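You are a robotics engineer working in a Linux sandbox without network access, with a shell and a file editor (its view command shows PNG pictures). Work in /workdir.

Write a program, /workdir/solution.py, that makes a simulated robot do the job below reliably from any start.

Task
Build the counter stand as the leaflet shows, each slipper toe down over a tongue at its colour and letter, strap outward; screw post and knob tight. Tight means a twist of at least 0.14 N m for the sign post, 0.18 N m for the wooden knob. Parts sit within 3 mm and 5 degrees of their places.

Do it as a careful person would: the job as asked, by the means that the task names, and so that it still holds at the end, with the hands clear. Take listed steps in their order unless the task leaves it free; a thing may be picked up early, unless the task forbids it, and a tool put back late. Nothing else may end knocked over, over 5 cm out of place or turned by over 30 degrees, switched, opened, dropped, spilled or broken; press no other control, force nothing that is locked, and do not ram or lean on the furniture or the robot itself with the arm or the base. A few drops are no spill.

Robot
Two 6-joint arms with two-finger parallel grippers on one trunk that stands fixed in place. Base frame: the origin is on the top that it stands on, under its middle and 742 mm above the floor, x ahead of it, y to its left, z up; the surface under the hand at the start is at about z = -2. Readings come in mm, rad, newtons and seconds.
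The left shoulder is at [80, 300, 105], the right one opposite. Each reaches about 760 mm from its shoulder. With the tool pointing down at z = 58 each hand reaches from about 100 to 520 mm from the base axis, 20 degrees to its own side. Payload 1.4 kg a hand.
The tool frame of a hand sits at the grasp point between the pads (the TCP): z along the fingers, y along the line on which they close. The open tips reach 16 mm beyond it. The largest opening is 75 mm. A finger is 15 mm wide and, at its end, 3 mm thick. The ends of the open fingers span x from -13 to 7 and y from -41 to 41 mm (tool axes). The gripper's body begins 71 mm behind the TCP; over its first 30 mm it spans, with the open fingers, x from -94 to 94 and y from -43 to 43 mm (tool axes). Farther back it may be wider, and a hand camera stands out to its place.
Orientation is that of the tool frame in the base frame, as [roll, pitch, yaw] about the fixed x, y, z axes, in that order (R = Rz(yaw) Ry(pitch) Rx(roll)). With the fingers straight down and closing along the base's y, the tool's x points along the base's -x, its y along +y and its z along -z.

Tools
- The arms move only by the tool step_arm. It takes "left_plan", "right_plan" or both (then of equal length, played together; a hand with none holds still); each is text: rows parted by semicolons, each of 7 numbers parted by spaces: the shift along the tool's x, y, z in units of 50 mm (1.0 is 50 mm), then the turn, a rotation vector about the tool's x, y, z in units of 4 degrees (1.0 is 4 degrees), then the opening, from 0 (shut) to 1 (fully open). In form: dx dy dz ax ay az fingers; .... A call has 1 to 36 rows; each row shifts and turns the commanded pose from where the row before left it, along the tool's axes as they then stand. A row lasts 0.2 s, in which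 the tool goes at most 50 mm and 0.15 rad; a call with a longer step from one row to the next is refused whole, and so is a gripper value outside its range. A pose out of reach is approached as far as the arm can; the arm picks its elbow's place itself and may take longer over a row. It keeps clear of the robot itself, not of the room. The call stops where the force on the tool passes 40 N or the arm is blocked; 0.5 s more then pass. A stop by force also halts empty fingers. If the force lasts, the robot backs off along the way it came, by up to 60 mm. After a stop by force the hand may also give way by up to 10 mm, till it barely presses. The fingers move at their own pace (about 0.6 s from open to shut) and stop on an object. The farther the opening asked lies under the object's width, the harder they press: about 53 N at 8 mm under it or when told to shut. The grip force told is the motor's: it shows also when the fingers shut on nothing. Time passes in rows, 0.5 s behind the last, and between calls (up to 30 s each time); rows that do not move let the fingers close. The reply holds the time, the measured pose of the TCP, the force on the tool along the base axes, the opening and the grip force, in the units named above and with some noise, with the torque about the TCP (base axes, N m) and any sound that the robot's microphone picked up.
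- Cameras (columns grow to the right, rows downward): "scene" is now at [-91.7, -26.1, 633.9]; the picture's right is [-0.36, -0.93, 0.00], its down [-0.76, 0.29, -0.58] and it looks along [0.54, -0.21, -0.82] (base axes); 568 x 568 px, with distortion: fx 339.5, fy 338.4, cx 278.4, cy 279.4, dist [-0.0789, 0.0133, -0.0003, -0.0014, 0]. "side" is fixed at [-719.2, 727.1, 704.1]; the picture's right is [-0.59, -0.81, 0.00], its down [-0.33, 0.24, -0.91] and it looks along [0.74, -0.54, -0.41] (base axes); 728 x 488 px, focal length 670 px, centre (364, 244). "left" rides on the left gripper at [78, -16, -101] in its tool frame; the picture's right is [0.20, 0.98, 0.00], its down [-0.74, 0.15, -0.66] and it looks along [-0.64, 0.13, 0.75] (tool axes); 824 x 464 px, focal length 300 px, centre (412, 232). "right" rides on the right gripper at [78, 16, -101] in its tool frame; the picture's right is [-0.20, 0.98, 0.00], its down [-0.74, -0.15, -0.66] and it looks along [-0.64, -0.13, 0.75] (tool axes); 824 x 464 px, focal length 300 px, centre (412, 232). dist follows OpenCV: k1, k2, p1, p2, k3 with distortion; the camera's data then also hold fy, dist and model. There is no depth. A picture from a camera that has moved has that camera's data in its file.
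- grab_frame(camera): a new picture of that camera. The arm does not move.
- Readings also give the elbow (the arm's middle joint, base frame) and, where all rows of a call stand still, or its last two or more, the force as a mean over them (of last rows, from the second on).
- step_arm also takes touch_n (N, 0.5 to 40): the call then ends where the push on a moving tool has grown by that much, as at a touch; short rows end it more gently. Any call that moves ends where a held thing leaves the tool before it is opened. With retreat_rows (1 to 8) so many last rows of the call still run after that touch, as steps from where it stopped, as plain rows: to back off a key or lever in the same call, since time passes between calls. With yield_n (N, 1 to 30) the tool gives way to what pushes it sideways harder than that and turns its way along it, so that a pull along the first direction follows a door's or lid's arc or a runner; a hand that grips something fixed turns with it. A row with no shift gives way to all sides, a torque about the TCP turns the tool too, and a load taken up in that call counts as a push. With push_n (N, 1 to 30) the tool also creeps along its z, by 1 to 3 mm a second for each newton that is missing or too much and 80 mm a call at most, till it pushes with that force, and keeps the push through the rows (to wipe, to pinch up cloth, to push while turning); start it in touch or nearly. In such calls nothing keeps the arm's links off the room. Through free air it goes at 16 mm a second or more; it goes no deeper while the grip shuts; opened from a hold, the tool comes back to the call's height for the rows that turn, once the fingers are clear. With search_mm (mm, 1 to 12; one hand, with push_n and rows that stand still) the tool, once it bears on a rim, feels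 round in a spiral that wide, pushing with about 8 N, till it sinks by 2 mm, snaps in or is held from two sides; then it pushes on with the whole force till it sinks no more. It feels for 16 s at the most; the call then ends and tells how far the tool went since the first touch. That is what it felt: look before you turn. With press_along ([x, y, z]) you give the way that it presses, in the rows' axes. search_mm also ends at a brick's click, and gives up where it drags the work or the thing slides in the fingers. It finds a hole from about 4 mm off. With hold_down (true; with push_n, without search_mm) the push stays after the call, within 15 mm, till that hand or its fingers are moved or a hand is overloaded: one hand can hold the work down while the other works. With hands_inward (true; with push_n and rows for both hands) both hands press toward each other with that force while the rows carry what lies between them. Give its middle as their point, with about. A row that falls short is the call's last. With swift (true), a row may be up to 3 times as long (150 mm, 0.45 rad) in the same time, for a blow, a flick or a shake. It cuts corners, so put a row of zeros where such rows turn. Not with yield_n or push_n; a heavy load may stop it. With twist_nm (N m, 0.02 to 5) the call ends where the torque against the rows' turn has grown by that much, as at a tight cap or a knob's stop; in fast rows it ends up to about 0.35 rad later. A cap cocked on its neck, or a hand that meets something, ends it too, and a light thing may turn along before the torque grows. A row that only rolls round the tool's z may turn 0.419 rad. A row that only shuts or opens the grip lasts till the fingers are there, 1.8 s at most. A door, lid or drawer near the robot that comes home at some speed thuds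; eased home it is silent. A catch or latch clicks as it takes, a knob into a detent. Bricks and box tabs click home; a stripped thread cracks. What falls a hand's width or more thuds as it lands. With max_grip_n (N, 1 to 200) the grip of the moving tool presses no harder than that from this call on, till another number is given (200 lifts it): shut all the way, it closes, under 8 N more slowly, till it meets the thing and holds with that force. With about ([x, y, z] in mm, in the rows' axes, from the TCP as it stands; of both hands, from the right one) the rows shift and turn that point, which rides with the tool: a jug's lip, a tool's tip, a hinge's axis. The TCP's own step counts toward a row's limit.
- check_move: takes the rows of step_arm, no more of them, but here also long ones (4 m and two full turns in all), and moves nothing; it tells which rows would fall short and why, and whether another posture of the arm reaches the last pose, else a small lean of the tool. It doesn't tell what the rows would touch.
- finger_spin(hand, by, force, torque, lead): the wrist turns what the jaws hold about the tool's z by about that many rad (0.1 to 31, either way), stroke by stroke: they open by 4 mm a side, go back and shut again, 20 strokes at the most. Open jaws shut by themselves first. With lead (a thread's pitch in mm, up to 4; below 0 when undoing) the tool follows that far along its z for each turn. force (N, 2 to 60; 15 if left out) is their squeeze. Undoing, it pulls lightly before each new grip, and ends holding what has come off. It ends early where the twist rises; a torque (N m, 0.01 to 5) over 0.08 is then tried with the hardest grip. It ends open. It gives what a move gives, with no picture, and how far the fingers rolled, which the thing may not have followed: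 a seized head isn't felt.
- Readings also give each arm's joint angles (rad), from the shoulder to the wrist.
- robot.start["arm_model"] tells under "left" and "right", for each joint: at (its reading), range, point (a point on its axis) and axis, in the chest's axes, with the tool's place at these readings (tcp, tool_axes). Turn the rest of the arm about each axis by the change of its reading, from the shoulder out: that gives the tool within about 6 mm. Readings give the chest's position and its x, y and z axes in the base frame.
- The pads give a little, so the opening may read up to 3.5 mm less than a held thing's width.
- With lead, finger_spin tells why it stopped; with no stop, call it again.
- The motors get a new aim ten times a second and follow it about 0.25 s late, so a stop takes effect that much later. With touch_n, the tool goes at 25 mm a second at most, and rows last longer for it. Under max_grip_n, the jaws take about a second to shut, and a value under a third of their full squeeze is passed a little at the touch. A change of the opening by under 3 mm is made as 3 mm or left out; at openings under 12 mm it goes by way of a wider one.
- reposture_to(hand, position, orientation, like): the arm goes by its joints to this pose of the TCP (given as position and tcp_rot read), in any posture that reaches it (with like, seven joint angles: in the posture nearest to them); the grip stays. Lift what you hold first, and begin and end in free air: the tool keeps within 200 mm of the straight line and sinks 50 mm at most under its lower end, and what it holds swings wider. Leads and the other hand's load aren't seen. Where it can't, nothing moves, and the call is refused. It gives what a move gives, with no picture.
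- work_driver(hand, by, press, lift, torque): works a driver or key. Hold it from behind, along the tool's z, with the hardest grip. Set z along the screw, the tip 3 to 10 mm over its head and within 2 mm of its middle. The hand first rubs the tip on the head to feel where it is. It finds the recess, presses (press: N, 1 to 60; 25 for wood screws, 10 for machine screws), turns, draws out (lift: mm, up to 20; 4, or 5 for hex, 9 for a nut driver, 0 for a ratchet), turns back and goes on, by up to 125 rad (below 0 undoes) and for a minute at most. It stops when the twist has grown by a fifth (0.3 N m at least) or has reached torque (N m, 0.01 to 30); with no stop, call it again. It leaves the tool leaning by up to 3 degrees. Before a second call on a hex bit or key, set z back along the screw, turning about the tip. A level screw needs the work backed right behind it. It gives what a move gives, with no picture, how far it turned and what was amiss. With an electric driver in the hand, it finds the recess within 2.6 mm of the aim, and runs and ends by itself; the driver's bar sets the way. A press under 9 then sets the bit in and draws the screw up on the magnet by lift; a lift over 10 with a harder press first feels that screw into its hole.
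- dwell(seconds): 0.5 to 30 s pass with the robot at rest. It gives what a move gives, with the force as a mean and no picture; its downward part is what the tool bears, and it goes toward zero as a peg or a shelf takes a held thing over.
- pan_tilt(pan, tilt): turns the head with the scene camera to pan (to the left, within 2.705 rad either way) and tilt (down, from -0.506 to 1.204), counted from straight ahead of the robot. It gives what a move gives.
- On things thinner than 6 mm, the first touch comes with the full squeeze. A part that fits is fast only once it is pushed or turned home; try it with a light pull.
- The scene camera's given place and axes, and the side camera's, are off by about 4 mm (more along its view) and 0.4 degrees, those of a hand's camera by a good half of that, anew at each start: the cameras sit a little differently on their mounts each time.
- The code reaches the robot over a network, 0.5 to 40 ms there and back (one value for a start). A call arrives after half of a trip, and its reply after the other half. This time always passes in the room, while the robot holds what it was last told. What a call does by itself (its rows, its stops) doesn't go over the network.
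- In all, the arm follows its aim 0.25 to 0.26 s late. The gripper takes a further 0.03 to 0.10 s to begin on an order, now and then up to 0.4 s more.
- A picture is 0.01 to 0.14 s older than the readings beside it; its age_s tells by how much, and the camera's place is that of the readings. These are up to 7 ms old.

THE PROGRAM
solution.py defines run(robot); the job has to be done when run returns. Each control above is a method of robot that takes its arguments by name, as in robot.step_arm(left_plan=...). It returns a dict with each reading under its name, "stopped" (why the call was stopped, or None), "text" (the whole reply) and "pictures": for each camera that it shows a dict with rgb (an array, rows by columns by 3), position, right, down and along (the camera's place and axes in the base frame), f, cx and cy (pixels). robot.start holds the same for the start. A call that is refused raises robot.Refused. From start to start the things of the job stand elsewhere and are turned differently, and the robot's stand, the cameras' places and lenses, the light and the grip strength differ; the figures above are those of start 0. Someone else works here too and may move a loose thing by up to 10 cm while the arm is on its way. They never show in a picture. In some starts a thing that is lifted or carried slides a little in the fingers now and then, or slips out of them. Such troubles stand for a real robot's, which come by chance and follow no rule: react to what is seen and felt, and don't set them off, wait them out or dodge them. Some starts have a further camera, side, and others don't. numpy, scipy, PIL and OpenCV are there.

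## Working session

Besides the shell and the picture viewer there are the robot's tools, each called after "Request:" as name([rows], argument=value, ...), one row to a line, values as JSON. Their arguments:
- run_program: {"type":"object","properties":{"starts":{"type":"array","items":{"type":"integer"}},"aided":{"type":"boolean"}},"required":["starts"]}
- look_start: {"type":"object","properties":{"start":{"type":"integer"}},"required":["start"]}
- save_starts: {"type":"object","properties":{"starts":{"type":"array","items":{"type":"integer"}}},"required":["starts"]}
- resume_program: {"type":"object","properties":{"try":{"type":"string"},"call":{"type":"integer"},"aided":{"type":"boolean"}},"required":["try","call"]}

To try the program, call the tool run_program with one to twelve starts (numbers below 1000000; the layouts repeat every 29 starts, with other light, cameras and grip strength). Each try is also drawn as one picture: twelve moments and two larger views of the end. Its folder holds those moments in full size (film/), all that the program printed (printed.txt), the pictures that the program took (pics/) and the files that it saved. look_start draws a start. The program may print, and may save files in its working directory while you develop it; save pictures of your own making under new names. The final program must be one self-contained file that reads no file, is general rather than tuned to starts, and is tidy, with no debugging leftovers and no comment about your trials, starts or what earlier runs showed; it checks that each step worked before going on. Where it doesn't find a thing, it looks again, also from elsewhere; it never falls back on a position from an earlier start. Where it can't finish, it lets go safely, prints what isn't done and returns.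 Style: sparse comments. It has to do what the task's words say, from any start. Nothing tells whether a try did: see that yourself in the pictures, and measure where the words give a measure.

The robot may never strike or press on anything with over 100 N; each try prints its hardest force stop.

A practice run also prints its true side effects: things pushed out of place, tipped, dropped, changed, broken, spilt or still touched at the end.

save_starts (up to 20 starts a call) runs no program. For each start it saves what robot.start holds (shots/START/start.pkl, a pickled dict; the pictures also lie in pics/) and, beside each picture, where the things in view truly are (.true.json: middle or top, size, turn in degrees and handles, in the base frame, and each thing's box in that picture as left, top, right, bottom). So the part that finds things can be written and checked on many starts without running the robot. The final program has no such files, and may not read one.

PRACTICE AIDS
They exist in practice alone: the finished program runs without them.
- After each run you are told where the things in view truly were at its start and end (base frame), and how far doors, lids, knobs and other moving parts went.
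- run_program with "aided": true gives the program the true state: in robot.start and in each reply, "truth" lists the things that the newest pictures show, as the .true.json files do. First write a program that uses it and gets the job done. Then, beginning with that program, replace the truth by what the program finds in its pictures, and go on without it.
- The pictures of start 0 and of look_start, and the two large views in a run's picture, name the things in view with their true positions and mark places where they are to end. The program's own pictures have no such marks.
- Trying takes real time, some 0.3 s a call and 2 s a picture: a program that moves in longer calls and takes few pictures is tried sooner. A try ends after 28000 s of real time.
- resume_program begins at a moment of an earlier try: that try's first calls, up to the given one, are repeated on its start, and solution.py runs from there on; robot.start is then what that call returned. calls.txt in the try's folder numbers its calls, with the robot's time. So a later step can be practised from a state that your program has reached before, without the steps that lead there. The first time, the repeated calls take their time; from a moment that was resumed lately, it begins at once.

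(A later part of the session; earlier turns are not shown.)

```bash
cd /workdir/dev; cat carry.py
```

```text
# Taking a part, passing it from hand to hand where the grip does not suit its place, and watching it.

STEADY, LOOSE = (0.6, 0.2, 0.6, 0.4, 1.5, 0.4), (2, 1, 2, 1.5, 3, 1.5)


class Goal:
    """A pose on the stand, reached straight down from rise above it, with room for a clockwise twist there."""

    def __init__(self, base, T, rise, cost, twist):
        self.base, self.local, self.rise, self.cost, self.twist = base, inv(base()) @ T, rise, cost, twist

    @property
    def T(self):
        return self.base() @ self.local


def offset(thing, T):
    return at(inv(T), thing.place[:3, 3])


def opening(width):
    return min(width + (12 if width < 10 else 16), 75)


def backed(W, way, far):
    """Tool poses drawn back along the fingers (way 0), straight up (1), or between the two."""
    d = way * UP - (1 - way) * W[..., :3, 2]
    out = W.copy()
    out[..., :3, 3] += far * d / (np.linalg.norm(d, axis=-1, keepdims=True) + 1e-9)
    return out


def price(arm, thing, W, widths, rise, lenient=0):
    """Cost of each tool pose for taking or leaving the thing there, and the best way to back off."""
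    best, ways = np.full(len(W), np.inf), np.zeros(len(W))
    for way in (0, 0.5, 1):
        q, room = arm.chain.ik(np.stack([W, backed(W, 1, rise / 2), backed(W, 1, rise), backed(W, way, 36)], 1))
        room, clear = room.min(1) + 0.012 * min(lenient, 2), np.zeros(len(W))
        todo = (room > 0.01) & np.isinf(best) & (way == 0 or thing.name != "post")
        for width in np.unique(widths[todo]):
            i = np.flatnonzero(todo & (widths == width))
            space = arm.space(hand_balls(min(width + 10, 75), 7), [thing.name], True)
            gaps = space.gaps(q[i].reshape(-1, 6), 25).reshape(len(i), 4, 2, -1)
            gaps[:, :, 1, -2 * len(FINGER_BALLS):] = 8 + 8 * (gaps[:, :, 1, -2 * len(FINGER_BALLS):] - 8)
            clear[i] = gaps.min((1, 2, 3)) + lenient
        ok = todo & (clear > 8)
        best[ok] = 0.12 / (room[ok] + 0.03) + 5 / (clear[ok] - 5.5) + 0.3 * way + 2 * np.maximum(q[ok, 0, 1] - 0.7, 0)
        ways[ok] = way
    return best, ways


class Carrier(Scout):
    HANDOVER = 3.0

    def goal(self, T, rise, cost=0.0, twist=0.0):
        return Goal(self.rig.cal.base, T, rise, cost, twist)

    def place_costs(self, arm, thing, G, widths, goals, lenient=0):
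        W = np.concatenate([goal.T @ G for goal in goals])
        rise, widths = np.repeat([goal.rise for goal in goals], len(G))[:, None], np.tile(widths, len(goals))
        cost, ways = price(arm, thing, W, widths, rise, lenient)
        for share, forfeit in ((0.5, np.inf), (1, 3), (1.5, 1), (2, 0.5)) if goals[0].twist else ():
            ok = np.isfinite(cost)
            W = np.concatenate([goal.T @ pose(rz(-goal.twist * share)) @ G for goal in goals])
            cost[ok] += np.where(np.isinf(price(arm, thing, W[ok], widths[ok], 0, lenient)[0]), forfeit, 0)
        return cost.reshape(len(goals), -1) + [[goal.cost] for goal in goals], ways.reshape(len(goals), -1)

    def sharing(self, thing, G, width):
        """Cost of each of the thing's grasps for a second hand, while one holds it by G."""
        if not hasattr(thing, "hands"):
            hands = [np.vstack([hand_balls(opening(w)), PALM_BALLS - [0, 0, 40, 0]]) for w in thing.widths]
            thing.hands = np.array([at(g, h[:, :3]) for g, h in zip(thing.grasps, hands)]), hands[0][:, 3]
        first = hand_balls(opening(width))
        facing = thing.grasps[:, :3, 2] @ G[:3, 2]
        cost, i = np.full(len(facing), np.inf), np.flatnonzero((facing < 0.5) & (thing.costs < MAKESHIFT))
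        clear = ball_gaps(thing.hands[0][i], thing.hands[1], at(G, first[:, :3]), first[:, 3]).min((1, 2), initial=40)
        cost[i] = np.where(clear > 9, 8 / np.maximum(clear - 5, 1) + np.maximum(facing[i], 0) * 3, np.inf)
        return cost + self.HANDOVER

    def values(self, thing, goals, depth):
        """For each arm and grasp, the cost of getting the thing to a goal with at most depth handovers."""
        some, like = thing.kinds
        values = [self.place_costs(arm, thing, thing.grasps[some], thing.widths[some], goals)[0].min(0)[like] + thing.costs
                  for arm in self.rig.arms]
        if depth and not hasattr(type(thing), "pairs"):
            type(thing).pairs = np.array([self.sharing(thing, G, w) for G, w in zip(thing.grasps, thing.widths)])
        for _ in range(depth):
            values = [np.minimum(values[k], (thing.pairs + values[1 - k]).min(1) + thing.costs) for k in (0, 1)]
        return values

    def bring(self, thing, goals):
        """Get the thing into a hand that can set it at one of the goals; gives that goal and the way to back off."""
        for _ in range(12):
            if not thing.hand:
                self.take(thing, goals)
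                continue
            cost, ways = self.place_costs(thing.hand, thing, inv(thing.grip)[None], np.array([thing.width]), goals)
            k = int(cost.argmin())
            note("bring", thing.name, thing.hand.name, cost.min())
            if cost.min() < 6 or not self.hand_over(thing, goals, cost.min()):
                if np.isfinite(cost.min()):
                    return goals[k], ways[k, 0]
                self.put_down(thing, goals)
        raise Trouble("no way to bring the %s to its place" % thing.name)

    def holds(self, thing):
        """The tool's poses for the thing's grasps; on a fallen thing they are shallower where the table is in the way."""
        W = thing.T @ thing.grasps
        if thing.fallen:
            W = np.array([above(T, width, self.level(thing, T[:3, 3]), UP, 8) for T, width in zip(W, thing.widths)])
        return W

    def pick_costs(self, thing, goals):
        """Cost of the whole way to a goal for each arm and first grasp, and the ways to approach."""
        W = self.holds(thing)
        costs, ways = zip(*(price(arm, thing, W, thing.widths, thing.lift, thing.cramped) for arm in self.rig.arms))
        for depth in (0, 2):
            total = np.array(costs) + np.minimum(self.values(thing, goals, depth), MAKESHIFT + thing.costs) + thing.misses
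            if total.min() < 7:
                break
        return total, np.array(ways)

    def take(self, thing, goals):
        rig, rack = self.rig, self.rig.things["rack"]
        holder = rack if thing in rack.seats else thing
        self.glance(holder)
        self.make_sure(holder)
        total, ways = self.pick_costs(thing, goals)
        k, g = np.unravel_index(total.argmin(), total.shape)
        draggable = thing.pad and holder is thing and thing.drags < 3 + thing.cramped
        if draggable and total[k, g] > MAKESHIFT and self.drag(thing, goals):
            return
        if thing.cramped < 6 and (np.isinf(total[k, g]) or thing.misses[k, g] > thing.cramped + 1):
            thing.cramped += 2
            return
        if np.isinf(total[k, g]):
            holder.rough = True
            raise Trouble("neither hand can take the %s" % thing.name)
        arm, G, width, way = rig.arms[k], thing.grasps[g], thing.widths[g], ways[k, g]
        note("TAKE", thing.name, arm.name, "grasp", g, G[:3, 3], G[:3, 2], width, "cost", total[k, g], way)
        self.set_jaws(arm, opening(width))
        planned = self.holds(thing)[g]
        thing.misses[k] += 0.7 * (np.abs(thing.grasps - G).max((1, 2)) < 0.4)
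        try:
            self.approach(arm, planned, way)
        except Blocked:
            return self.get_clear(arm)
        if self.glance(holder):
            thing.misses = 0 * thing.misses
            return
        view = arm.look()
        rig.sight_base(view)
        rig.loosen(thing, [4, 4, 1.5, 2, 2, 5] if thing.fallen else thing.spread, thing.level_axes(thing.T))
        fit = rig.sight(thing, view, 0.7 if thing.misses[k, g] < 1 else 0.35)
        if not fit.ok and fit.shown > 30:
            holder.rough = True
            return
        W = self.holds(thing)[g]
        cost = price(arm, thing, W[None], np.array([width]), thing.lift, thing.cramped + 2)[0][0]
        if apart(W, planned)[0] > 12 or np.isinf(cost):
            return
        flat = np.ptp(at(thing.T, thing.points)[:, 2]) < 6
        squaring, width = thing.gripped(G, width)
        if self.close_on(arm, shifted(W, -3 * flat * UP), way, width, thing):
            rack.fill({tongue: seat for tongue, seat in rack.seats.items() if tongue is not thing})
            if thing.soft:
                arm.grip(9, 5)
            self.attach(thing, arm, width, thing.T @ squaring)
            thing.source, thing.misses, thing.cramped = thing.T, 0 * thing.misses, 0
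            arm.line(shifted(arm.T, thing.lift * thing.rising()), 9)
            if total[k, g] > MAKESHIFT:
                self.put_down(thing, goals)

    def approach(self, arm, W, way):
        """Go to where the fingers can slide on to W: from behind it, or failing that from beside it."""
        q, room = arm.chain.ik(np.array([backed(W, way, far) for far in (60, 48, 36, 18, 0)]))
        self.give_way(arm, q, 50)
        try:
            self.travel(arm, q[np.argmax(np.where(room > 0, arm.space().clearance(q, 14), -99)[:3])], q[3:])
        except Blocked:
            poses = [backed(W, way, far) @ pose(p=[x, 0, 0]) for far in (45, 30) for x in (-25, 25, -38, 38)]
            beside, room = arm.chain.ik(np.array(poses))
            clear = np.where(room > 0, arm.space().clearance(beside, 14), 0)
            if clear.max() < 5:
                raise
            self.travel(arm, beside[clear.argmax()], q[3:])

    def travel(self, arm, q, onward=()):
        self.give_way(arm, q, 25)
        if not arm.space().path(arm.q, q, 20, 25):
            self.give_way(arm, q, np.inf)
        arm.goto(q, onward)

    def get_clear(self, arm):
        for _ in range(2):
            if arm.space().clearance(arm.q)[0] < 4:
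                if not arm.held:
                    arm.jaws(max(arm.opening, arm.gap + 10))
                self.withdraw(arm)

    def set_jaws(self, arm, gap):
        """Have the empty fingers go to that gap, once nothing lies between them."""
        for _ in range(2):
            if gap < arm.gap and min(arm.space(hand_balls(g)).clearance(arm.q)[0] for g in np.linspace(gap, arm.gap, 4)) < 2:
                self.withdraw(arm)
        arm.opening = gap
        if not gap:
            arm.grip(20)

    def close_on(self, arm, W, way, width, thing):
        start, wide = arm.T, arm.opening
        stop = arm.trace([backed(W, way, 30), backed(W, way, 1.5)], 10)
        miss = at(inv(W), arm.T[:3, 3])
        if not stop and (abs(miss[1]) > 1 or np.linalg.norm(miss) > 2):
            stop = np.linalg.norm(miss) > 13 or arm.line(W, 2)
        if not stop:
            arm.grip(thing.squeeze, 2 if thing.squeeze > 20 else 9)
        note("closed", arm.gap, width, arm.squeeze, miss, untwist(inv(W) @ arm.T) * [1, 1, 1, 57, 57, 57])
        if not stop and max(width - thing.give, 0.3 * width) < arm.gap < width + 5:
            return True
        arm.jaws(wide)
        arm.line(start)
        arm.learn()
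        return False

    def attach(self, thing, arm, width, T):
        thing.hand, thing.width, thing.grip, arm.held = arm, width, inv(arm.T) @ T, thing
        thing.squash(inv(thing.grip), min(arm.gap / width, 1))

    def check_held(self, thing, spread=LOOSE, beside=None):
        rig = self.rig
        thing.squash(inv(thing.grip), min(thing.hand.gap / thing.width, 1))
        views = [thing.hand.look(), thing.hand.other.look()]
        for view in views:
            rig.sight_base(view)
            if beside:
                rig.sight(beside, view)
        rig.loosen(thing, spread)
        fits = {view: rig.sight(thing, view) for view in views}
        seen = any(fit.ok for fit in fits.values())
        if thing.hand.gap < 0.3 * thing.width and not seen:
            thing.hand.lose()
        views = [view for view in views if fits[view].ok or not self.blends(view, thing)]
        # A rod that has slid along itself shows it only at its ends.
        need = 0.9 if isinstance(thing, Post) and spread is LOOSE else 0
        if (seen or len(views) < 2) and all(fits[v].ok and fits[v].share > need or fits[v].shown < 30 for v in views):
            return
        if self.seek_in_hand(thing, views[::-1]):
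            rig.loosen(thing, LOOSE)
            seen = any([rig.sight(thing, view).ok for view in views[::-1]])
        if not seen:
            raise Trouble("the %s is not in the hand as expected" % thing.name)

    def blends(self, view, thing):
        """Whether something of the thing's own colour lies behind it; that line of sight is avoided from then on."""
        C, (own, near) = at(inv(view.T) @ thing.place, thing.points), np.zeros((2, view.h, view.w), np.uint8)
        view.hide(C, 1, own)
        view.hide(C, int(20 * view.f[0] / max(C[:, 2].mean(), 60)), near)
        evidence = self.evidence(view, thing)[near > 0]
        if (evidence > 0).sum() <= 0.8 * own.sum() + 0.2 * np.count_nonzero(evidence):
            return False
        self.shun(view.arm, thing)
        note("BLENDS", view.arm.name, *self.rig.backdrops[-1])
        return True

    def shun(self, arm, thing):
        self.rig.backdrops.append((thing.colour, unit(at(thing.place, thing.middle) - arm.camera()[:3, 3])))

    def seek_in_hand(self, thing, views):
        """Find how far the thing has swung and slid between the pads; tells whether its outline bears that out."""
        clues, tool = [(view, self.evidence(view, thing)) for view in views], thing.hand.T

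        def slid(x):
            return tool @ pose(ry(x[2] * DEG), [x[0], 0, x[1]]) @ thing.grip

        def value(x):
            return sum(agreement(view, thing, slid(x), evidence)[0] for view, evidence in clues) - np.abs(x).sum() / 1000

        def refined(x):
            T = slid(x)
            for reach in (16, 8):
                stiff, shares = np.linalg.inv(variance(np.multiply(LOOSE, reach / 7), inv(T) @ tool)), []
                for view in views:
                    fit = self.rig.fit(thing, view, T, np.linalg.inv(stiff) + variance([1, 1, 1, 0.5, 0.5, 0.5]), reach)
                    T, stiff = fit.T, stiff + fit.info
                    shares.append(fit.met / (fit.shown + 20))
            return np.mean(shares) - np.abs(x).sum() / 700, T

        X = np.array(list(product(range(-24, 25, 12), range(-24, 25, 12), range(-90, 91, 6))))
        values, found = np.array([value(x) for x in X]), [refined((0, 0, 0))]
        for _ in range(12):
            x = X[values.argmax()]
            values -= 0.08 * (np.abs(X - x).max(1) <= 12) + (X == x).all(1)
            found.append(refined(max((x + d for d in product((-4, 0, 4), (-4, 0, 4), (-2, 2))), key=value)))
        merit, T = max(found, key=lambda option: option[0])
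        note("SLID", thing.name, untwist(inv(tool) @ T @ inv(thing.grip)) * [1, 1, 1, 57, 57, 57], merit, found[0][0])
        if merit > 0.35:
            thing.grip = inv(tool) @ T
        return merit > 0.35

    def release(self, thing, way, gap=None):
        arm = thing.hand
        arm.let_go()
        arm.jaws(gap or min(thing.width + 10, 75))
        self.withdraw(arm, way)

    def withdraw(self, arm, way=None):
        """Back off by the planned way if there is one within reach, else by the clearest."""
        start, shares = arm.T, (0.15, 0.3, 0.6, 1, 1)
        anywhere = [shifted(start, 45 * unit(d)) for d in (-start[:3, 2], UP, *self.rig.rng.normal(size=(200, 3)))]
        for poses in [anywhere] if way is None else [[backed(start, way, far) for far in (36, 48, 60)], anywhere]:
            q, room = arm.chain.ik(np.array([[blend(start, T, s) for s in shares] for T in poses]))
            clear = arm.space().clearance(q.reshape(-1, 6), 12).reshape(room.shape).sum(1)
            clear += arm.space(hand_balls(0)).clearance(q[:, -1], 4) / 2
            if room.min(1).max() > -0.02:
                return arm.line(poses[np.argmax(np.where(room.min(1) > -0.02, clear, -np.inf))], 12)

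    def put_down(self, thing, goals=None):
        """Lay what a hand holds on a free spot from which it can be brought to the goals; the knob may go on the rack."""
        rig, arm, rack, n = self.rig, thing.hand, self.rig.things["rack"], 8000 if thing.swings else 3000
        rests = rig.rng.integers(int(isinstance(thing, Post)), len(thing.rests), n)
        T = np.tile(np.eye(4), (n, 1, 1))
        T[:, :3, :3] = spin(2, rig.rng.uniform(0, 2 * np.pi, n))
        T[:, :3, 3] = rig.rng.uniform([140, -560, rig.floor + 1], [520, 560, rig.floor + 1], (n, 3))
        raised = (np.arange(n) < 600) & (rests == 0) & isinstance(thing, Knob) & (not rack.seats)
        T[raised, :3, 3] = at(rack.T, np.outer(rig.rng.integers(-2, 3, raised.sum()), [0, 40, 0]) + 23 * UP)
        T = T @ np.array([pose(p=at(rest, thing.middle) * [-1, -1, 0]) @ rest for rest in thing.rests])[rests]
        T[:, :3, :3] = T[:, :3, :3] @ spin(2, rig.rng.uniform(0, 2 * np.pi, n) * bool(thing.swings))
        room = np.where(raised, 11, self.room(thing, T))
        cost, ways = price(arm, thing, T @ inv(thing.grip), np.full(n, thing.width), 30, 2)
        cost += np.where(room > 10, 40 / np.maximum(room, 1), np.inf) + 4 * (rests > 0)
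        order, kinds = np.argsort(cost + rig.rng.uniform(0, 2, n))[:np.isfinite(cost).sum()], rests - raised
        spots = np.array([k for kind in np.unique(kinds) for k in order[kinds[order] == kind][:30]], int)
        if not len(spots):
            raise Trouble("no room to put the %s down" % thing.name)
        values = self.values(thing, goals, 2) if goals else ()
        for k in spots if goals else ():
            cost[k] += self.prospect(thing, T[k], values)
        k = spots[cost[spots].argmin()]
        note("PUT DOWN", thing.name, T[k, :3, 3], rests[k], cost[k])
        self.travel(arm, arm.chain.ik(shifted(T[k], 30 * UP) @ inv(thing.grip))[0])
        arm.line(shifted(T[k], -2 * UP) @ inv(thing.grip), 5)
        self.release(thing, ways[k])
        thing.T[2, 3] = T[k, 2, 3] - 1
        thing.rough, thing.fallen = not raised[k], rests[k] > 0 or isinstance(thing, Tongue)

    def drag(self, thing, goals):
        """Draw a flat thing that no hand can take to a better spot with the tips of the shut fingers; it trails behind them."""
        rig, n, best = self.rig, 3000, (np.inf,)
        ways = rig.rng.uniform(-120, 120, (n, 3)) * [1, 1, 0]
        top = at(thing.T, thing.pad) + 100 * UP
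        top[2] -= min(ray_entry(solid, top, -UP[None], 0)[0] for solid in thing.solids(thing.T))
        askew = wrap(heading(top - at(thing.T, thing.middle)) - np.arctan2(ways[:, 1], ways[:, 0]))
        T = np.tile(np.eye(4), (3, n, 1, 1))
        for S, share in zip(T, (0.4, 0.7, 1)):
            S[:, :3, :3] = spin(2, 2 * np.arctan(np.tan(askew / 2) * np.exp(-share * np.linalg.norm(ways, axis=1) / 130)) - askew)
            S[:, :3, 3] = top + share * ways
        T = T @ shifted(thing.T, -top)
        room, values, hand = self.room(thing, T).min(0), self.values(thing, goals, 2), hand_balls(0)
        W = np.tile(np.eye(4), (5, n, 1, 1))
        W[..., :3, :3] = R = Rot.from_euler("ZYZ", rig.rng.uniform([0, 115, 0], [360, 180, 360], (n, 3)) * DEG).as_matrix()
        tip = hand[(R[:, 2] @ hand[:, :3].T - hand[:, 3]).argmin(1)]
        for S, (share, rise) in zip(W, ((0, 30), (0, 0), (0.5, 0), (1, 0), (1, 30))):
            S[:, :3, 3] = top + share * ways + (rise + tip[:, 3:]) * UP - np.einsum("nij,nj->ni", R, tip[:, :3])
        for arm in (arm for arm in rig.arms if not arm.held):
            (q, reach), space = arm.chain.ik(W), arm.space(hand_balls(0, 12), [thing.name], True)
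            for k in np.flatnonzero((reach.min(0) > 0.05) & (tip[:, 2] > 5) & (room > min(15, self.room(thing, thing.T))))[:150]:
                clear = space.clearance(q[:, k], 30).min()
                if clear > 10:
                    cost = self.prospect(thing, T[2, k], values) + 40 / (clear - 5) + 60 / (max(room[k], 0) + 5)
                    cost += abs(np.linalg.norm(ways[k]) - 80) / 15
                    best = min(best, (cost + np.linalg.norm(T[2, k, :3, 3] - arm.chain.foot) / 50, k, arm))
        if np.isinf(best[0]):
            return False
        _, k, arm = best
        note("DRAG", thing.name, arm.name, best[0], ways[k], W[0, k, :3, 2], thing.T[:3, 3], T[2, k, :3, 3], heading(thing.T[:3, 1]), heading(T[2, k, :3, 1]))
        self.set_jaws(arm, 0)
        self.approach(arm, W[1, k], 1)
        arm.trace([W[0, k], W[1, k]], 8)
        arm.trace([W[1, k], W[3, k], W[3, k], W[4, k]], 6, np.outer([3, 3, 0, 0], -UP) + np.outer([0, 2.5, 0, 0], unit(ways[k])))
        thing.T, thing.rough, thing.fallen, thing.drags = T[2, k], True, True, thing.drags + 1
        return True

    def room(self, thing, T):
        """How far the thing at these poses is from all others, and from the end of what is known to be table."""
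        P = thing.cloud[:, :3] @ np.swapaxes(T[..., :3, :3], -1, -2) + T[..., None, :3, 3]
        solids = self.rig.arms[0].space(ignore=[thing.name]).solids
        inside = 30 - (P[..., :2] @ self.rig.table[:, :2].T + self.rig.table[:, 2]).max((-1, -2))
        return np.min([inside] + [(solid_distance(s, P) - thing.cloud[:, 3]).min(-1) for s in solids], 0)

    def prospect(self, thing, T, values):
        """Cost of taking the thing from T once the stand is full."""
        self.rig.fixed["slippers"] = [drum(self.rig.cal.base(), 114, 0, 166)]
        costs = [(price(arm, thing, T @ thing.grasps, thing.widths, thing.lift)[0] + v).min()
                 for arm, v in zip(self.rig.arms, values)]
        del self.rig.fixed["slippers"]
        return min(50, *costs)

    def meetings(self, thing, G):
        """Postures in which the hand that has the thing offers it so that the other can take it by G, best first."""
        giver, taker, rng, n = thing.hand, thing.hand.other, self.rig.rng, 12000
        T = np.tile(np.eye(4), (n, 1, 1))
        T[:, :3, :3] = Rot.random(n, rng).as_matrix()
        T[:, :3, 3] = rng.uniform([170, -130, 110], [480, 130, 380], (n, 3)) - T[:, :3, :3] @ thing.middle
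        back = pose(p=[0, 0, -55])
        (qa, ra), (qb, rb) = (arm.chain.ik(np.stack([T @ g, T @ g @ back], 1))
                              for arm, g in ((giver, inv(thing.grip)), (taker, G)))
        room = np.minimum(ra.min(1), rb.min(1))
        cost = 0.25 / np.maximum(room, 0.01) + travel(qa[:, 0], giver.q) / 900 + T[:, 2, 3] / 300
        found = []
        spaces = [giver.space(alone=True), taker.space(hand_balls(75), alone=True)]
        for i in [i for i in np.argsort(cost)[:120] if room[i] > 0.08]:
            if min(space.clearance(q[i], 31).min() for space, q in zip(spaces, (qa, qb))) > 30:
                both = [arm_balls(arm.chain, q[i, 0], PALM_BALLS[:2]) for arm, q in ((giver, qa), (taker, qb))]
                if ball_gaps(both[0][0], wary(both[0][1]), both[1][0], wary(both[1][1])).min() > 25:
                    found.append((cost[i], qa[i, 0]))
                    break
        return found

    def hand_over(self, thing, goals, limit):
        rig, giver, taker = self.rig, thing.hand, thing.hand.other
        total = self.sharing(thing, inv(thing.grip), thing.width) + self.values(thing, goals, 1)[rig.arms.index(taker)]
        best = (limit + 1, None, None)
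        for g in np.argsort(total)[:40]:
            if total[g] + 1.5 < best[0]:
                options = [(total[g] + cost, g, q) for cost, q in self.meetings(thing, thing.grasps[g])]
                best = min([best, *options], key=lambda option: option[0])
        _, g, q = best
        if g is None:
            return False
        G, width = thing.grasps[g], thing.widths[g]
        note("PASS", thing.name, "to", taker.name, g, G[:3, 3], G[:3, 2], width, total[g], best[0])
        self.give_way(giver, q, 40)
        self.travel(giver, q)
        self.set_jaws(taker, opening(width + 4))
        taker.goto(taker.chain.ik(backed(thing.place @ G, 0, 55))[0])
        self.check_held(thing)
        T = thing.place
        if np.isinf(self.sharing(thing, inv(thing.grip), thing.width - 8)[g]) or taker.chain.ik(T @ G)[1] < 0:
            return True
        if thing.soft:
            giver.grip(thing.squeeze)
        if self.close_on(taker, T @ G, 0, width, thing):
            giver.held = None
            if thing.soft:
                for arm, force in ((taker, 14), (giver, 3), (giver, 1)):
                    arm.grip(force)
                giver.jaws(thing.width + 2)
            giver.jaws(opening(thing.width))
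            if thing.soft:
                taker.grip(8)
            self.attach(thing, taker, width, T)
            giver.line(backed(giver.T, 0, 55), 14)
            self.check_held(thing)
        return True

    def watch(self, arm, points, names, postures):
        """Bring the idle hand's camera to where it sees the points from another side than the working hand's does."""
        rig, watcher, middle = self.rig, arm.other, np.mean(points, 0)
        own, (P, r) = unit(middle - arm.camera()[:3, 3]), arm.balls(np.array(postures))
        avoid = P, r + 25
        q, C = (a[:900] for a in watcher.viewpoints(points, 140, 480, 0, 70, count=20000))
        room = watcher.space()
        room.other = avoid
        q, C = np.vstack([watcher.q, q]), np.vstack([[watcher.camera()], C])
        free = np.concatenate([room.clearance(some, 27) > 26 for some in np.array_split(q, len(q) // 60 + 1)])
        stay, free[0] = free[0] and watcher.frames(points), True
        q, eyes = q[free], C[free, :3, 3]
        far = np.linalg.norm(middle - eyes, axis=1)
        rays = (middle - eyes) / far[:, None]
        cost = far / 150 + 2.5 * (rays @ own) ** 2 + travel(q, watcher.q) / 1500
        cost += 3 * np.maximum(0.4 - np.abs(rays @ arm.T[:3, 1]), 0)
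        cost += sum(3 * ramp(rays @ ray, 0.7, 0.95) for colour, ray in rig.backdrops if colour == arm.held.colour)
        cost[0] += -0.8 if stay else 99
        body = arm_balls(arm.chain, arm.q, hand_balls(arm.gap))
        order = np.argsort(cost)[:150]
        q, cost = q[order], cost[order]
        for weight, colour in ((4, None), (2, arm.held.colour)):
            cost += [weight * (1 - rig.visible(eye, points, body, names, colour).mean()) for eye in eyes[order]]
        note("watch", len(free), free.sum(), cost.min())
        if not (stay and order[cost.argmin()] == 0) and not watcher.take_best(q[order != 0], cost[order != 0], 24):
            watcher.park(postures)
```

```bash
cd /workdir/dev; cat f9.py; sed -n 1,150p parts.py; cat t15.py; cat build.sh
```

```text
from f2 import *
def fam(kind,b,g):
    out=[]
    if kind=='w':
        c=rz(g*DEG)@ry(b*DEG)@[1,0,0]; first=unit(cross(c,UP))
        for y in (-58,-40) if g==0 else (-55,): out+=fan([0.4,y,9],c,first,range(0,360,10),54)
    else:
        R=pose(rx(g*DEG)@ry(b*DEG))
        for a in range(-100,101,10):
            p=[0,-54,9.2]-16*polar((90+a)*DEG)
            out+=[(pose(p=p)@R@G,w,c) for G,w,c in fan([0,0,0],UP,[0,1,0],[a],18.4)]
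    return np.array([G for G,_,_ in out]),np.array([w for _,w,_ in out],float)
def cat(l): return tuple(map(np.concatenate,zip(*l)))
F={'w0':fam('w',0,0),'t0':fam('t',0,0),'w15':cat([fam('w',b,g) for b,g in ((15,0),(-15,0),(0,15),(0,-15),(11,11),(11,-11),(-11,11),(-11,-11))]),
   'g40':cat([fam('w',b,g) for b in (0,12,-12) for g in (-45,-30,30,45)]),
   'b30':cat([fam('w',b,g) for b in (28,-28) for g in (-40,-20,0,20,40)]),'t8':cat([fam('t',b,g) for b,g in ((8,0),(-8,0),(0,8),(0,-8),(6,6),(6,-6),(-6,6),(-6,-6))])}
for s in map(int,sys.argv[1:]):
    rig,job,nt,val=setup(s); th=rig.things; rack=th['rack']
    for k in range(6):
        o=list(rack.seats)[0]; rack.fill({t:T for t,T in rack.seats.items() if t is not o}); o.T=job.stand(k,SLOT_R,-22,90); job.slippers[k].T=job.poised(k,-2,1.6)
    th['post'].T=job.stand(); th['sign'].T=job.stand(z=190); th['knob'].T=job.stand(z=240); out=[]
    for k in range(6):
        o=job.slippers[k]; r=''
        for lean in (9,-9):
            T=job.poised(k,-2,1.6,lean); got='-'
            for c,(name,(G,w)) in zip('WTwgbt',F.items()):
                hands=np.array([at(g,hand_balls(x+16)[:,:3]) for g,x in zip(G,w)]); ok=np.min([(solid_distance(b,hands)-hand_balls(0,7)[:,3]).min(1) for b in o.bulk],0)>4
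                for arm in rig.arms:
                    i=np.flatnonzero(ok)
                    for S in (T,job.poised(k,4),job.poised(k,-2)):
                        if len(i): i=i[np.isfinite(price(arm,o,S@G[i],w[i],0)[0])]
                    if len(i): got=c
                if got!='-': r+=got
                if got not in '-T': break
                got='-'
            r+='/'
        out.append(r[:-1].ljust(6))
    print(s,rig.cal.base()[:2,3].round(),*out,flush=True)
# The loose parts: looks, bulk, and the ways in which a hand can take them.

MAKESHIFT = 20.0  # cost of a grasp that only serves to move a thing to a better spot


def fan(point, closing, first, angles, width, cost=0.0):
    """Grasps at one point, the hand swung round the line on which it closes, with its camera on either side."""
    closing = np.array(closing, float)
    return [(pose(axes(rot(closing * a * DEG) @ first, closing * s), point), width, cost) for a in angles for s in (1, -1)]


def above(G, width, level=0.0, up=UP, most=18):
    """The grasp drawn back till fingers that come from above keep clear of the level."""
    fingers = hand_balls(min(width + 10, 75))[len(PALM_BALLS):]
    low, back = (at(G, fingers[:, :3]) @ up - fingers[:, 3]).min(), up - (G[:3, 1] @ up) * G[:3, 1]
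    return shifted(G, np.clip((level + 2 - low) / np.linalg.norm(back), 0, most) * unit(back)) if G[:3, 2] @ up < -0.2 else G


class Thing:
    lift, weight = 16.0, 0.1
    soft, squeeze, give = False, 200, 6
    swings = pad = ()
    rests = [np.eye(4)]
    seats = {}
    spread = [5, 5, 0.8, 0.1, 0.1, 5]
    play = [0.2, 0.2, 2, 0.1, 0.1, 0.1], np.eye(4)
    vagueness = variance([0.1, 0.1, 0.2, 0.1, 0.1, 0.3])

    def __init__(self, name, colour, pieces, bulk, cloud, grasps):
        self.name, self.colour, self.bulk, self.cloud = name, colour, bulk, cloud
        self.T = self.hand = self.grip = self.source = self.home = None
        self.mounted = self.lost = self.fallen = self.rough = False
        self.glimpses, self.drags, self.cramped = [], 0, 0
        self.shape(pieces)
        if grasps:
            hands = np.array([np.column_stack([at(G, hand_balls(w + 18)[:, :3]), hand_balls(w, 7)[:, 3]]) for G, w, _ in grasps])
            clear = np.min([(solid_distance(s, hands[..., :3]) - hands[..., 3]).min(1) for s in bulk], 0) > 7
            clear |= np.array([cost for _, _, cost in grasps]) >= MAKESHIFT
            self.grasps, self.widths, self.costs = (np.array(a)[clear] for a in zip(*grasps))
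            self.misses = np.zeros((2, len(self.grasps)))
            traits = self.grasps[:, 2] if self.swings else self.grasps.reshape(-1, 16)
            self.kinds = np.unique(traits.round(3) + 0.0, return_index=True, return_inverse=True, axis=0)[1:]

    def shape(self, pieces):
        self.pieces = pieces
        self.points = np.vstack([P for _, P in pieces])
        self.middle = (self.points.min(0) + self.points.max(0)) / 2
        self.outline = silhouette(pieces, min(2.5, np.ptp(self.points, axis=0).max() / 30))

    def squash(self, G, share):
        pass

    def gripped(self, G, width):
        """Fingers that close askew turn a thing square to themselves; gives that move and the width between them."""
        return np.eye(4), width

    def solids(self, T):
        return [(T @ S, half, round_) for S, half, round_ in self.bulk]

    def balls(self, T):
        return np.column_stack([at(T, self.cloud[:, :3]), self.cloud[:, 3]])

    def level_axes(self, T):
        return pose(T[:3, :3].T, self.middle)

    def rising(self):
        return self.T[:3, 2] if self.T[2, 2] > 0.99 else UP

    @property
    def place(self):
        return self.hand.T @ self.grip if self.hand else self.T


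class Tongue(Thing):
    lift = 28.0
    pad = [0, 0, 95]
    spread = [2, 2, 0.8, 0.5, 0.5, 1]
    play = [0.3, 0.3, 3, 2, 1, 0.7], pose(p=[0, 0, 11])
    rests = [pose(rx(90 * DEG), 2 * UP)]

    def __init__(self, name):
        a = np.linspace(0, np.pi, 17)
        face = np.vstack([[[-18, 0], [18, 0]], np.column_stack([18 * np.cos(a), 104 + 18 * np.sin(a)])])
        P = np.array([[x, y, z] for x, z in face for y in (-2, 2)])
        swings, grasps = range(-130, 131, 10), []
        for flat, edge, cost in ((103, 93, 0), (72, 64, 0.4), (28, 24, 1)):
            grasps += fan([0, 0, flat], [0, 1, 0], -UP, swings, 4, cost) + fan([0, 0, edge], [1, 0, 0], -UP, swings, 36, cost)
        for z, up in ((z, np.array([0, s, 0.0])) for z in (28, 90) for s in (1, -1)):
            grasps += [(above(G, 36, -2, up), 36, 4)
                       for G, _, _ in fan([0, 0, z] + 6 * up, [1, 0, 0], -up, range(-70, 71, 10), 36)]
        bulk = [box(pose(p=[0, 0, 52]), [18, 2, 52]), drum(pose(rx(90 * DEG), [0, 0, 104]), 18, -2, 2)]
        cloud = np.vstack([balls([x, 0, 7], [x, 0, 110], 11, 8) for x in (-10, 10)])
        super().__init__(name, "wood", [("wood", P)], bulk, cloud, grasps)


class Slipper(Thing):
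    """Origin under the middle of the sole, y toward the toe; the figures are those of a right foot."""

    soft, squeeze, give, weight = True, 6.5, 22, 0.25
    pad, heel = [0, -50, 9], [0, -54, 9]
    rests = [np.eye(4), pose(ry(np.pi) @ rx(-19 * DEG), 44 * UP), pose(ry(np.pi) @ rx(22 * DEG), 48 * UP),
             pose(ry(90 * DEG), 31 * UP), pose(ry(-90 * DEG), 31 * UP)]
    play = [2, 2, 2, 4, 3, 4], pose(p=[0, 65, 15])
    vagueness = variance([0.3, 0.3, 0.3, 0.3, 0.5, 0.3])
    SOLE = [[-10.2, -81.6], [10.9, -81.3], [22.9, -73.2], [28.2, -58.4], [28.7, -32.1], [30.5, -12.2], [32.9, 8.1],
            [33.6, 27.6], [31.8, 51.1], [24.4, 67.6], [12.6, 78.5], [-3.9, 82.4], [-20, 77.6], [-30.1, 64.2],
            [-32.6, 46.7], [-33.1, 23.7], [-31.2, 4.3], [-28.2, -14.7], [-27.2, -36.6], [-27.2, -60.7], [-21.8, -73.6]]
    FLANK = [[4.9, 0.1, 0.2], [1.7, 3.3, 3.6], [0.9, 8.7, 8.1], [1.3, 15.9, 14.4], [2.4, 18.5, 16.6]]
    ARCHES = [[[-28.8, -5.1, 17.1], [-29, 4.6, 23.8], [-26.5, 4.4, 36.7], [-15.9, 6.8, 46.6], [0.2, 7.1, 48.5],
               [15.5, 7.6, 45.8], [26.9, 5.1, 35.5], [30.3, 2.2, 24.8], [30, -6, 16.8]],
              [[-30.7, 14.2, 15], [-30.3, 14.5, 24.1], [-26.6, 13, 34.7], [0, 12, 40], [25.4, 13.1, 34.1],
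               [31.1, 14.3, 24.4], [30.8, 14, 15]],
              [[-31.5, 40, 14.1], [-30.3, 40.2, 21.4], [-25.9, 40.5, 29.4], [-15.1, 40, 33.1], [22.2, 40.2, 28.2],
               [29.8, 40.9, 21.7], [31.1, 40.1, 14.4]],
              [[-27.2, 61.6, 14.9], [-28, 60, 20.2], [-21.4, 59.4, 26.2], [-12.4, 58.8, 28.3], [-2, 57.3, 29.4],
               [7.7, 56.1, 28.9], [18.2, 54.9, 26.4], [26.7, 54.8, 20.5], [25.6, 56.4, 15.5]]]

    def __init__(self, name, colour):
        grasps = []
        for y, width, cost in ((-58, 54, 0), (-36, 55.5, 0.1), (-16, 57, 0.3), (22, 64, 0.8), (42, 64, 1)):
            grasps += fan([0.4, y, 10], [1, 0, 0], -UP, range(0, 360, 10), width, cost)
        grasps = [(above(G, width), width, cost) for G, width, cost in grasps]
        section = np.vstack([P[np.abs(P[:, 1] - 8) < 10] for _, P in self.model(colour, "R")]) - [0, 8, 19]
        for closing in (ry(a * DEG)[:, 0] for a in range(20, 180, 20)):
            reach = section @ closing
            middle = [0, 8, 19] + closing * (reach.min() + reach.max()) / 2
            swings = [*range(-150, -20, 20), *range(30, 160, 20)]
            grasps += fan(middle, closing, [0, 1, 0], swings, round(np.ptp(reach)), MAKESHIFT + 3)
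        for a in range(-100, 101, 10):
            grasps += fan([0, -54, 9.2] - 16 * polar((90 + a) * DEG), UP, [0, 1, 0], [a], 18.4, 0.3)
        bulk = [box(pose(p=[0, -27, 9]), [28, 27, 9]), drum(pose(p=[0, -54, 0]), 27.5, 0, 18.5),
                drum(pose(p=[-1, 51, 0]), 30, 0, 17), box(pose(p=[0, 26, 12]), [32, 28, 12]),
                box(pose(rx(-21 * DEG), [0, 29, 28]), [25, 27, 11])]
        cloud = np.vstack([balls([x, -63, 9], [x, 62, 9], 17, 7) for x in (-13, 13)] + [[[0, 18, 22, 32], [0, 40, 14, 26]]])
        super().__init__(name, colour, self.model(colour, None), bulk, cloud, grasps)
        self.foot, self.rightness, self.strain = None, 0.0, np.eye(4)

    def wear(self, foot):
        self.foot = foot
        self.shape([(colour, at(self.strain, P)) for colour, P in self.model(self.colour, foot)])

    def squash(self, G, share):
        """The foam narrows as a whole along the line on which the fingers close."""
        self.strain = G @ np.diag([1, share, 1, 1]) @ inv(G)
        self.wear(self.foot)

    @classmethod
    def model(cls, colour, foot):
        edge = smooth(cls.SOLE, True)
        t = np.roll(edge, -1, 0) - np.roll(edge, 1, 0)
def run(robot):
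    rig = restore(robot) if '_CP' in globals() else Rig(robot)
    job = Job(rig); done = getattr(rig, 'done', 0); th = rig.things
    job.tongues, job.slippers = ({k: th[n] for k, n in d.items()} for d in getattr(rig, 'jobstate', ({}, {})))
    for i, (name, step, a) in enumerate(job.steps()):
        if i < done: continue
        rig.tag, rig.done, rig.jobstate = name, i, [{k: t.name for k, t in d.items()} for d in (job.tongues, job.slippers)]
        checkpoint(rig, '%s cpu %d' % (name, time.process_time()))
        reason = job.attempt(step, a)
        if i > 5 and i != 7: true(rig, name.split()[1] if i > 13 or i == 6 else name.split()[3])
        if reason: print('STOP', name, reason); break
    job.clear_hands(); note('END'); true(rig)
cd /workdir/dev; for f in geo kin plan vis models parts see arm scout carry job; do [ -f $f.py ] && { cat $f.py; echo; echo; }; done > ../solution.py; cat devtools.py ttrue.py "$@" >> ../solution.py; echo "run = safe(run)" >> ../solution.py; python3 -m py_compile ../solution.py
```

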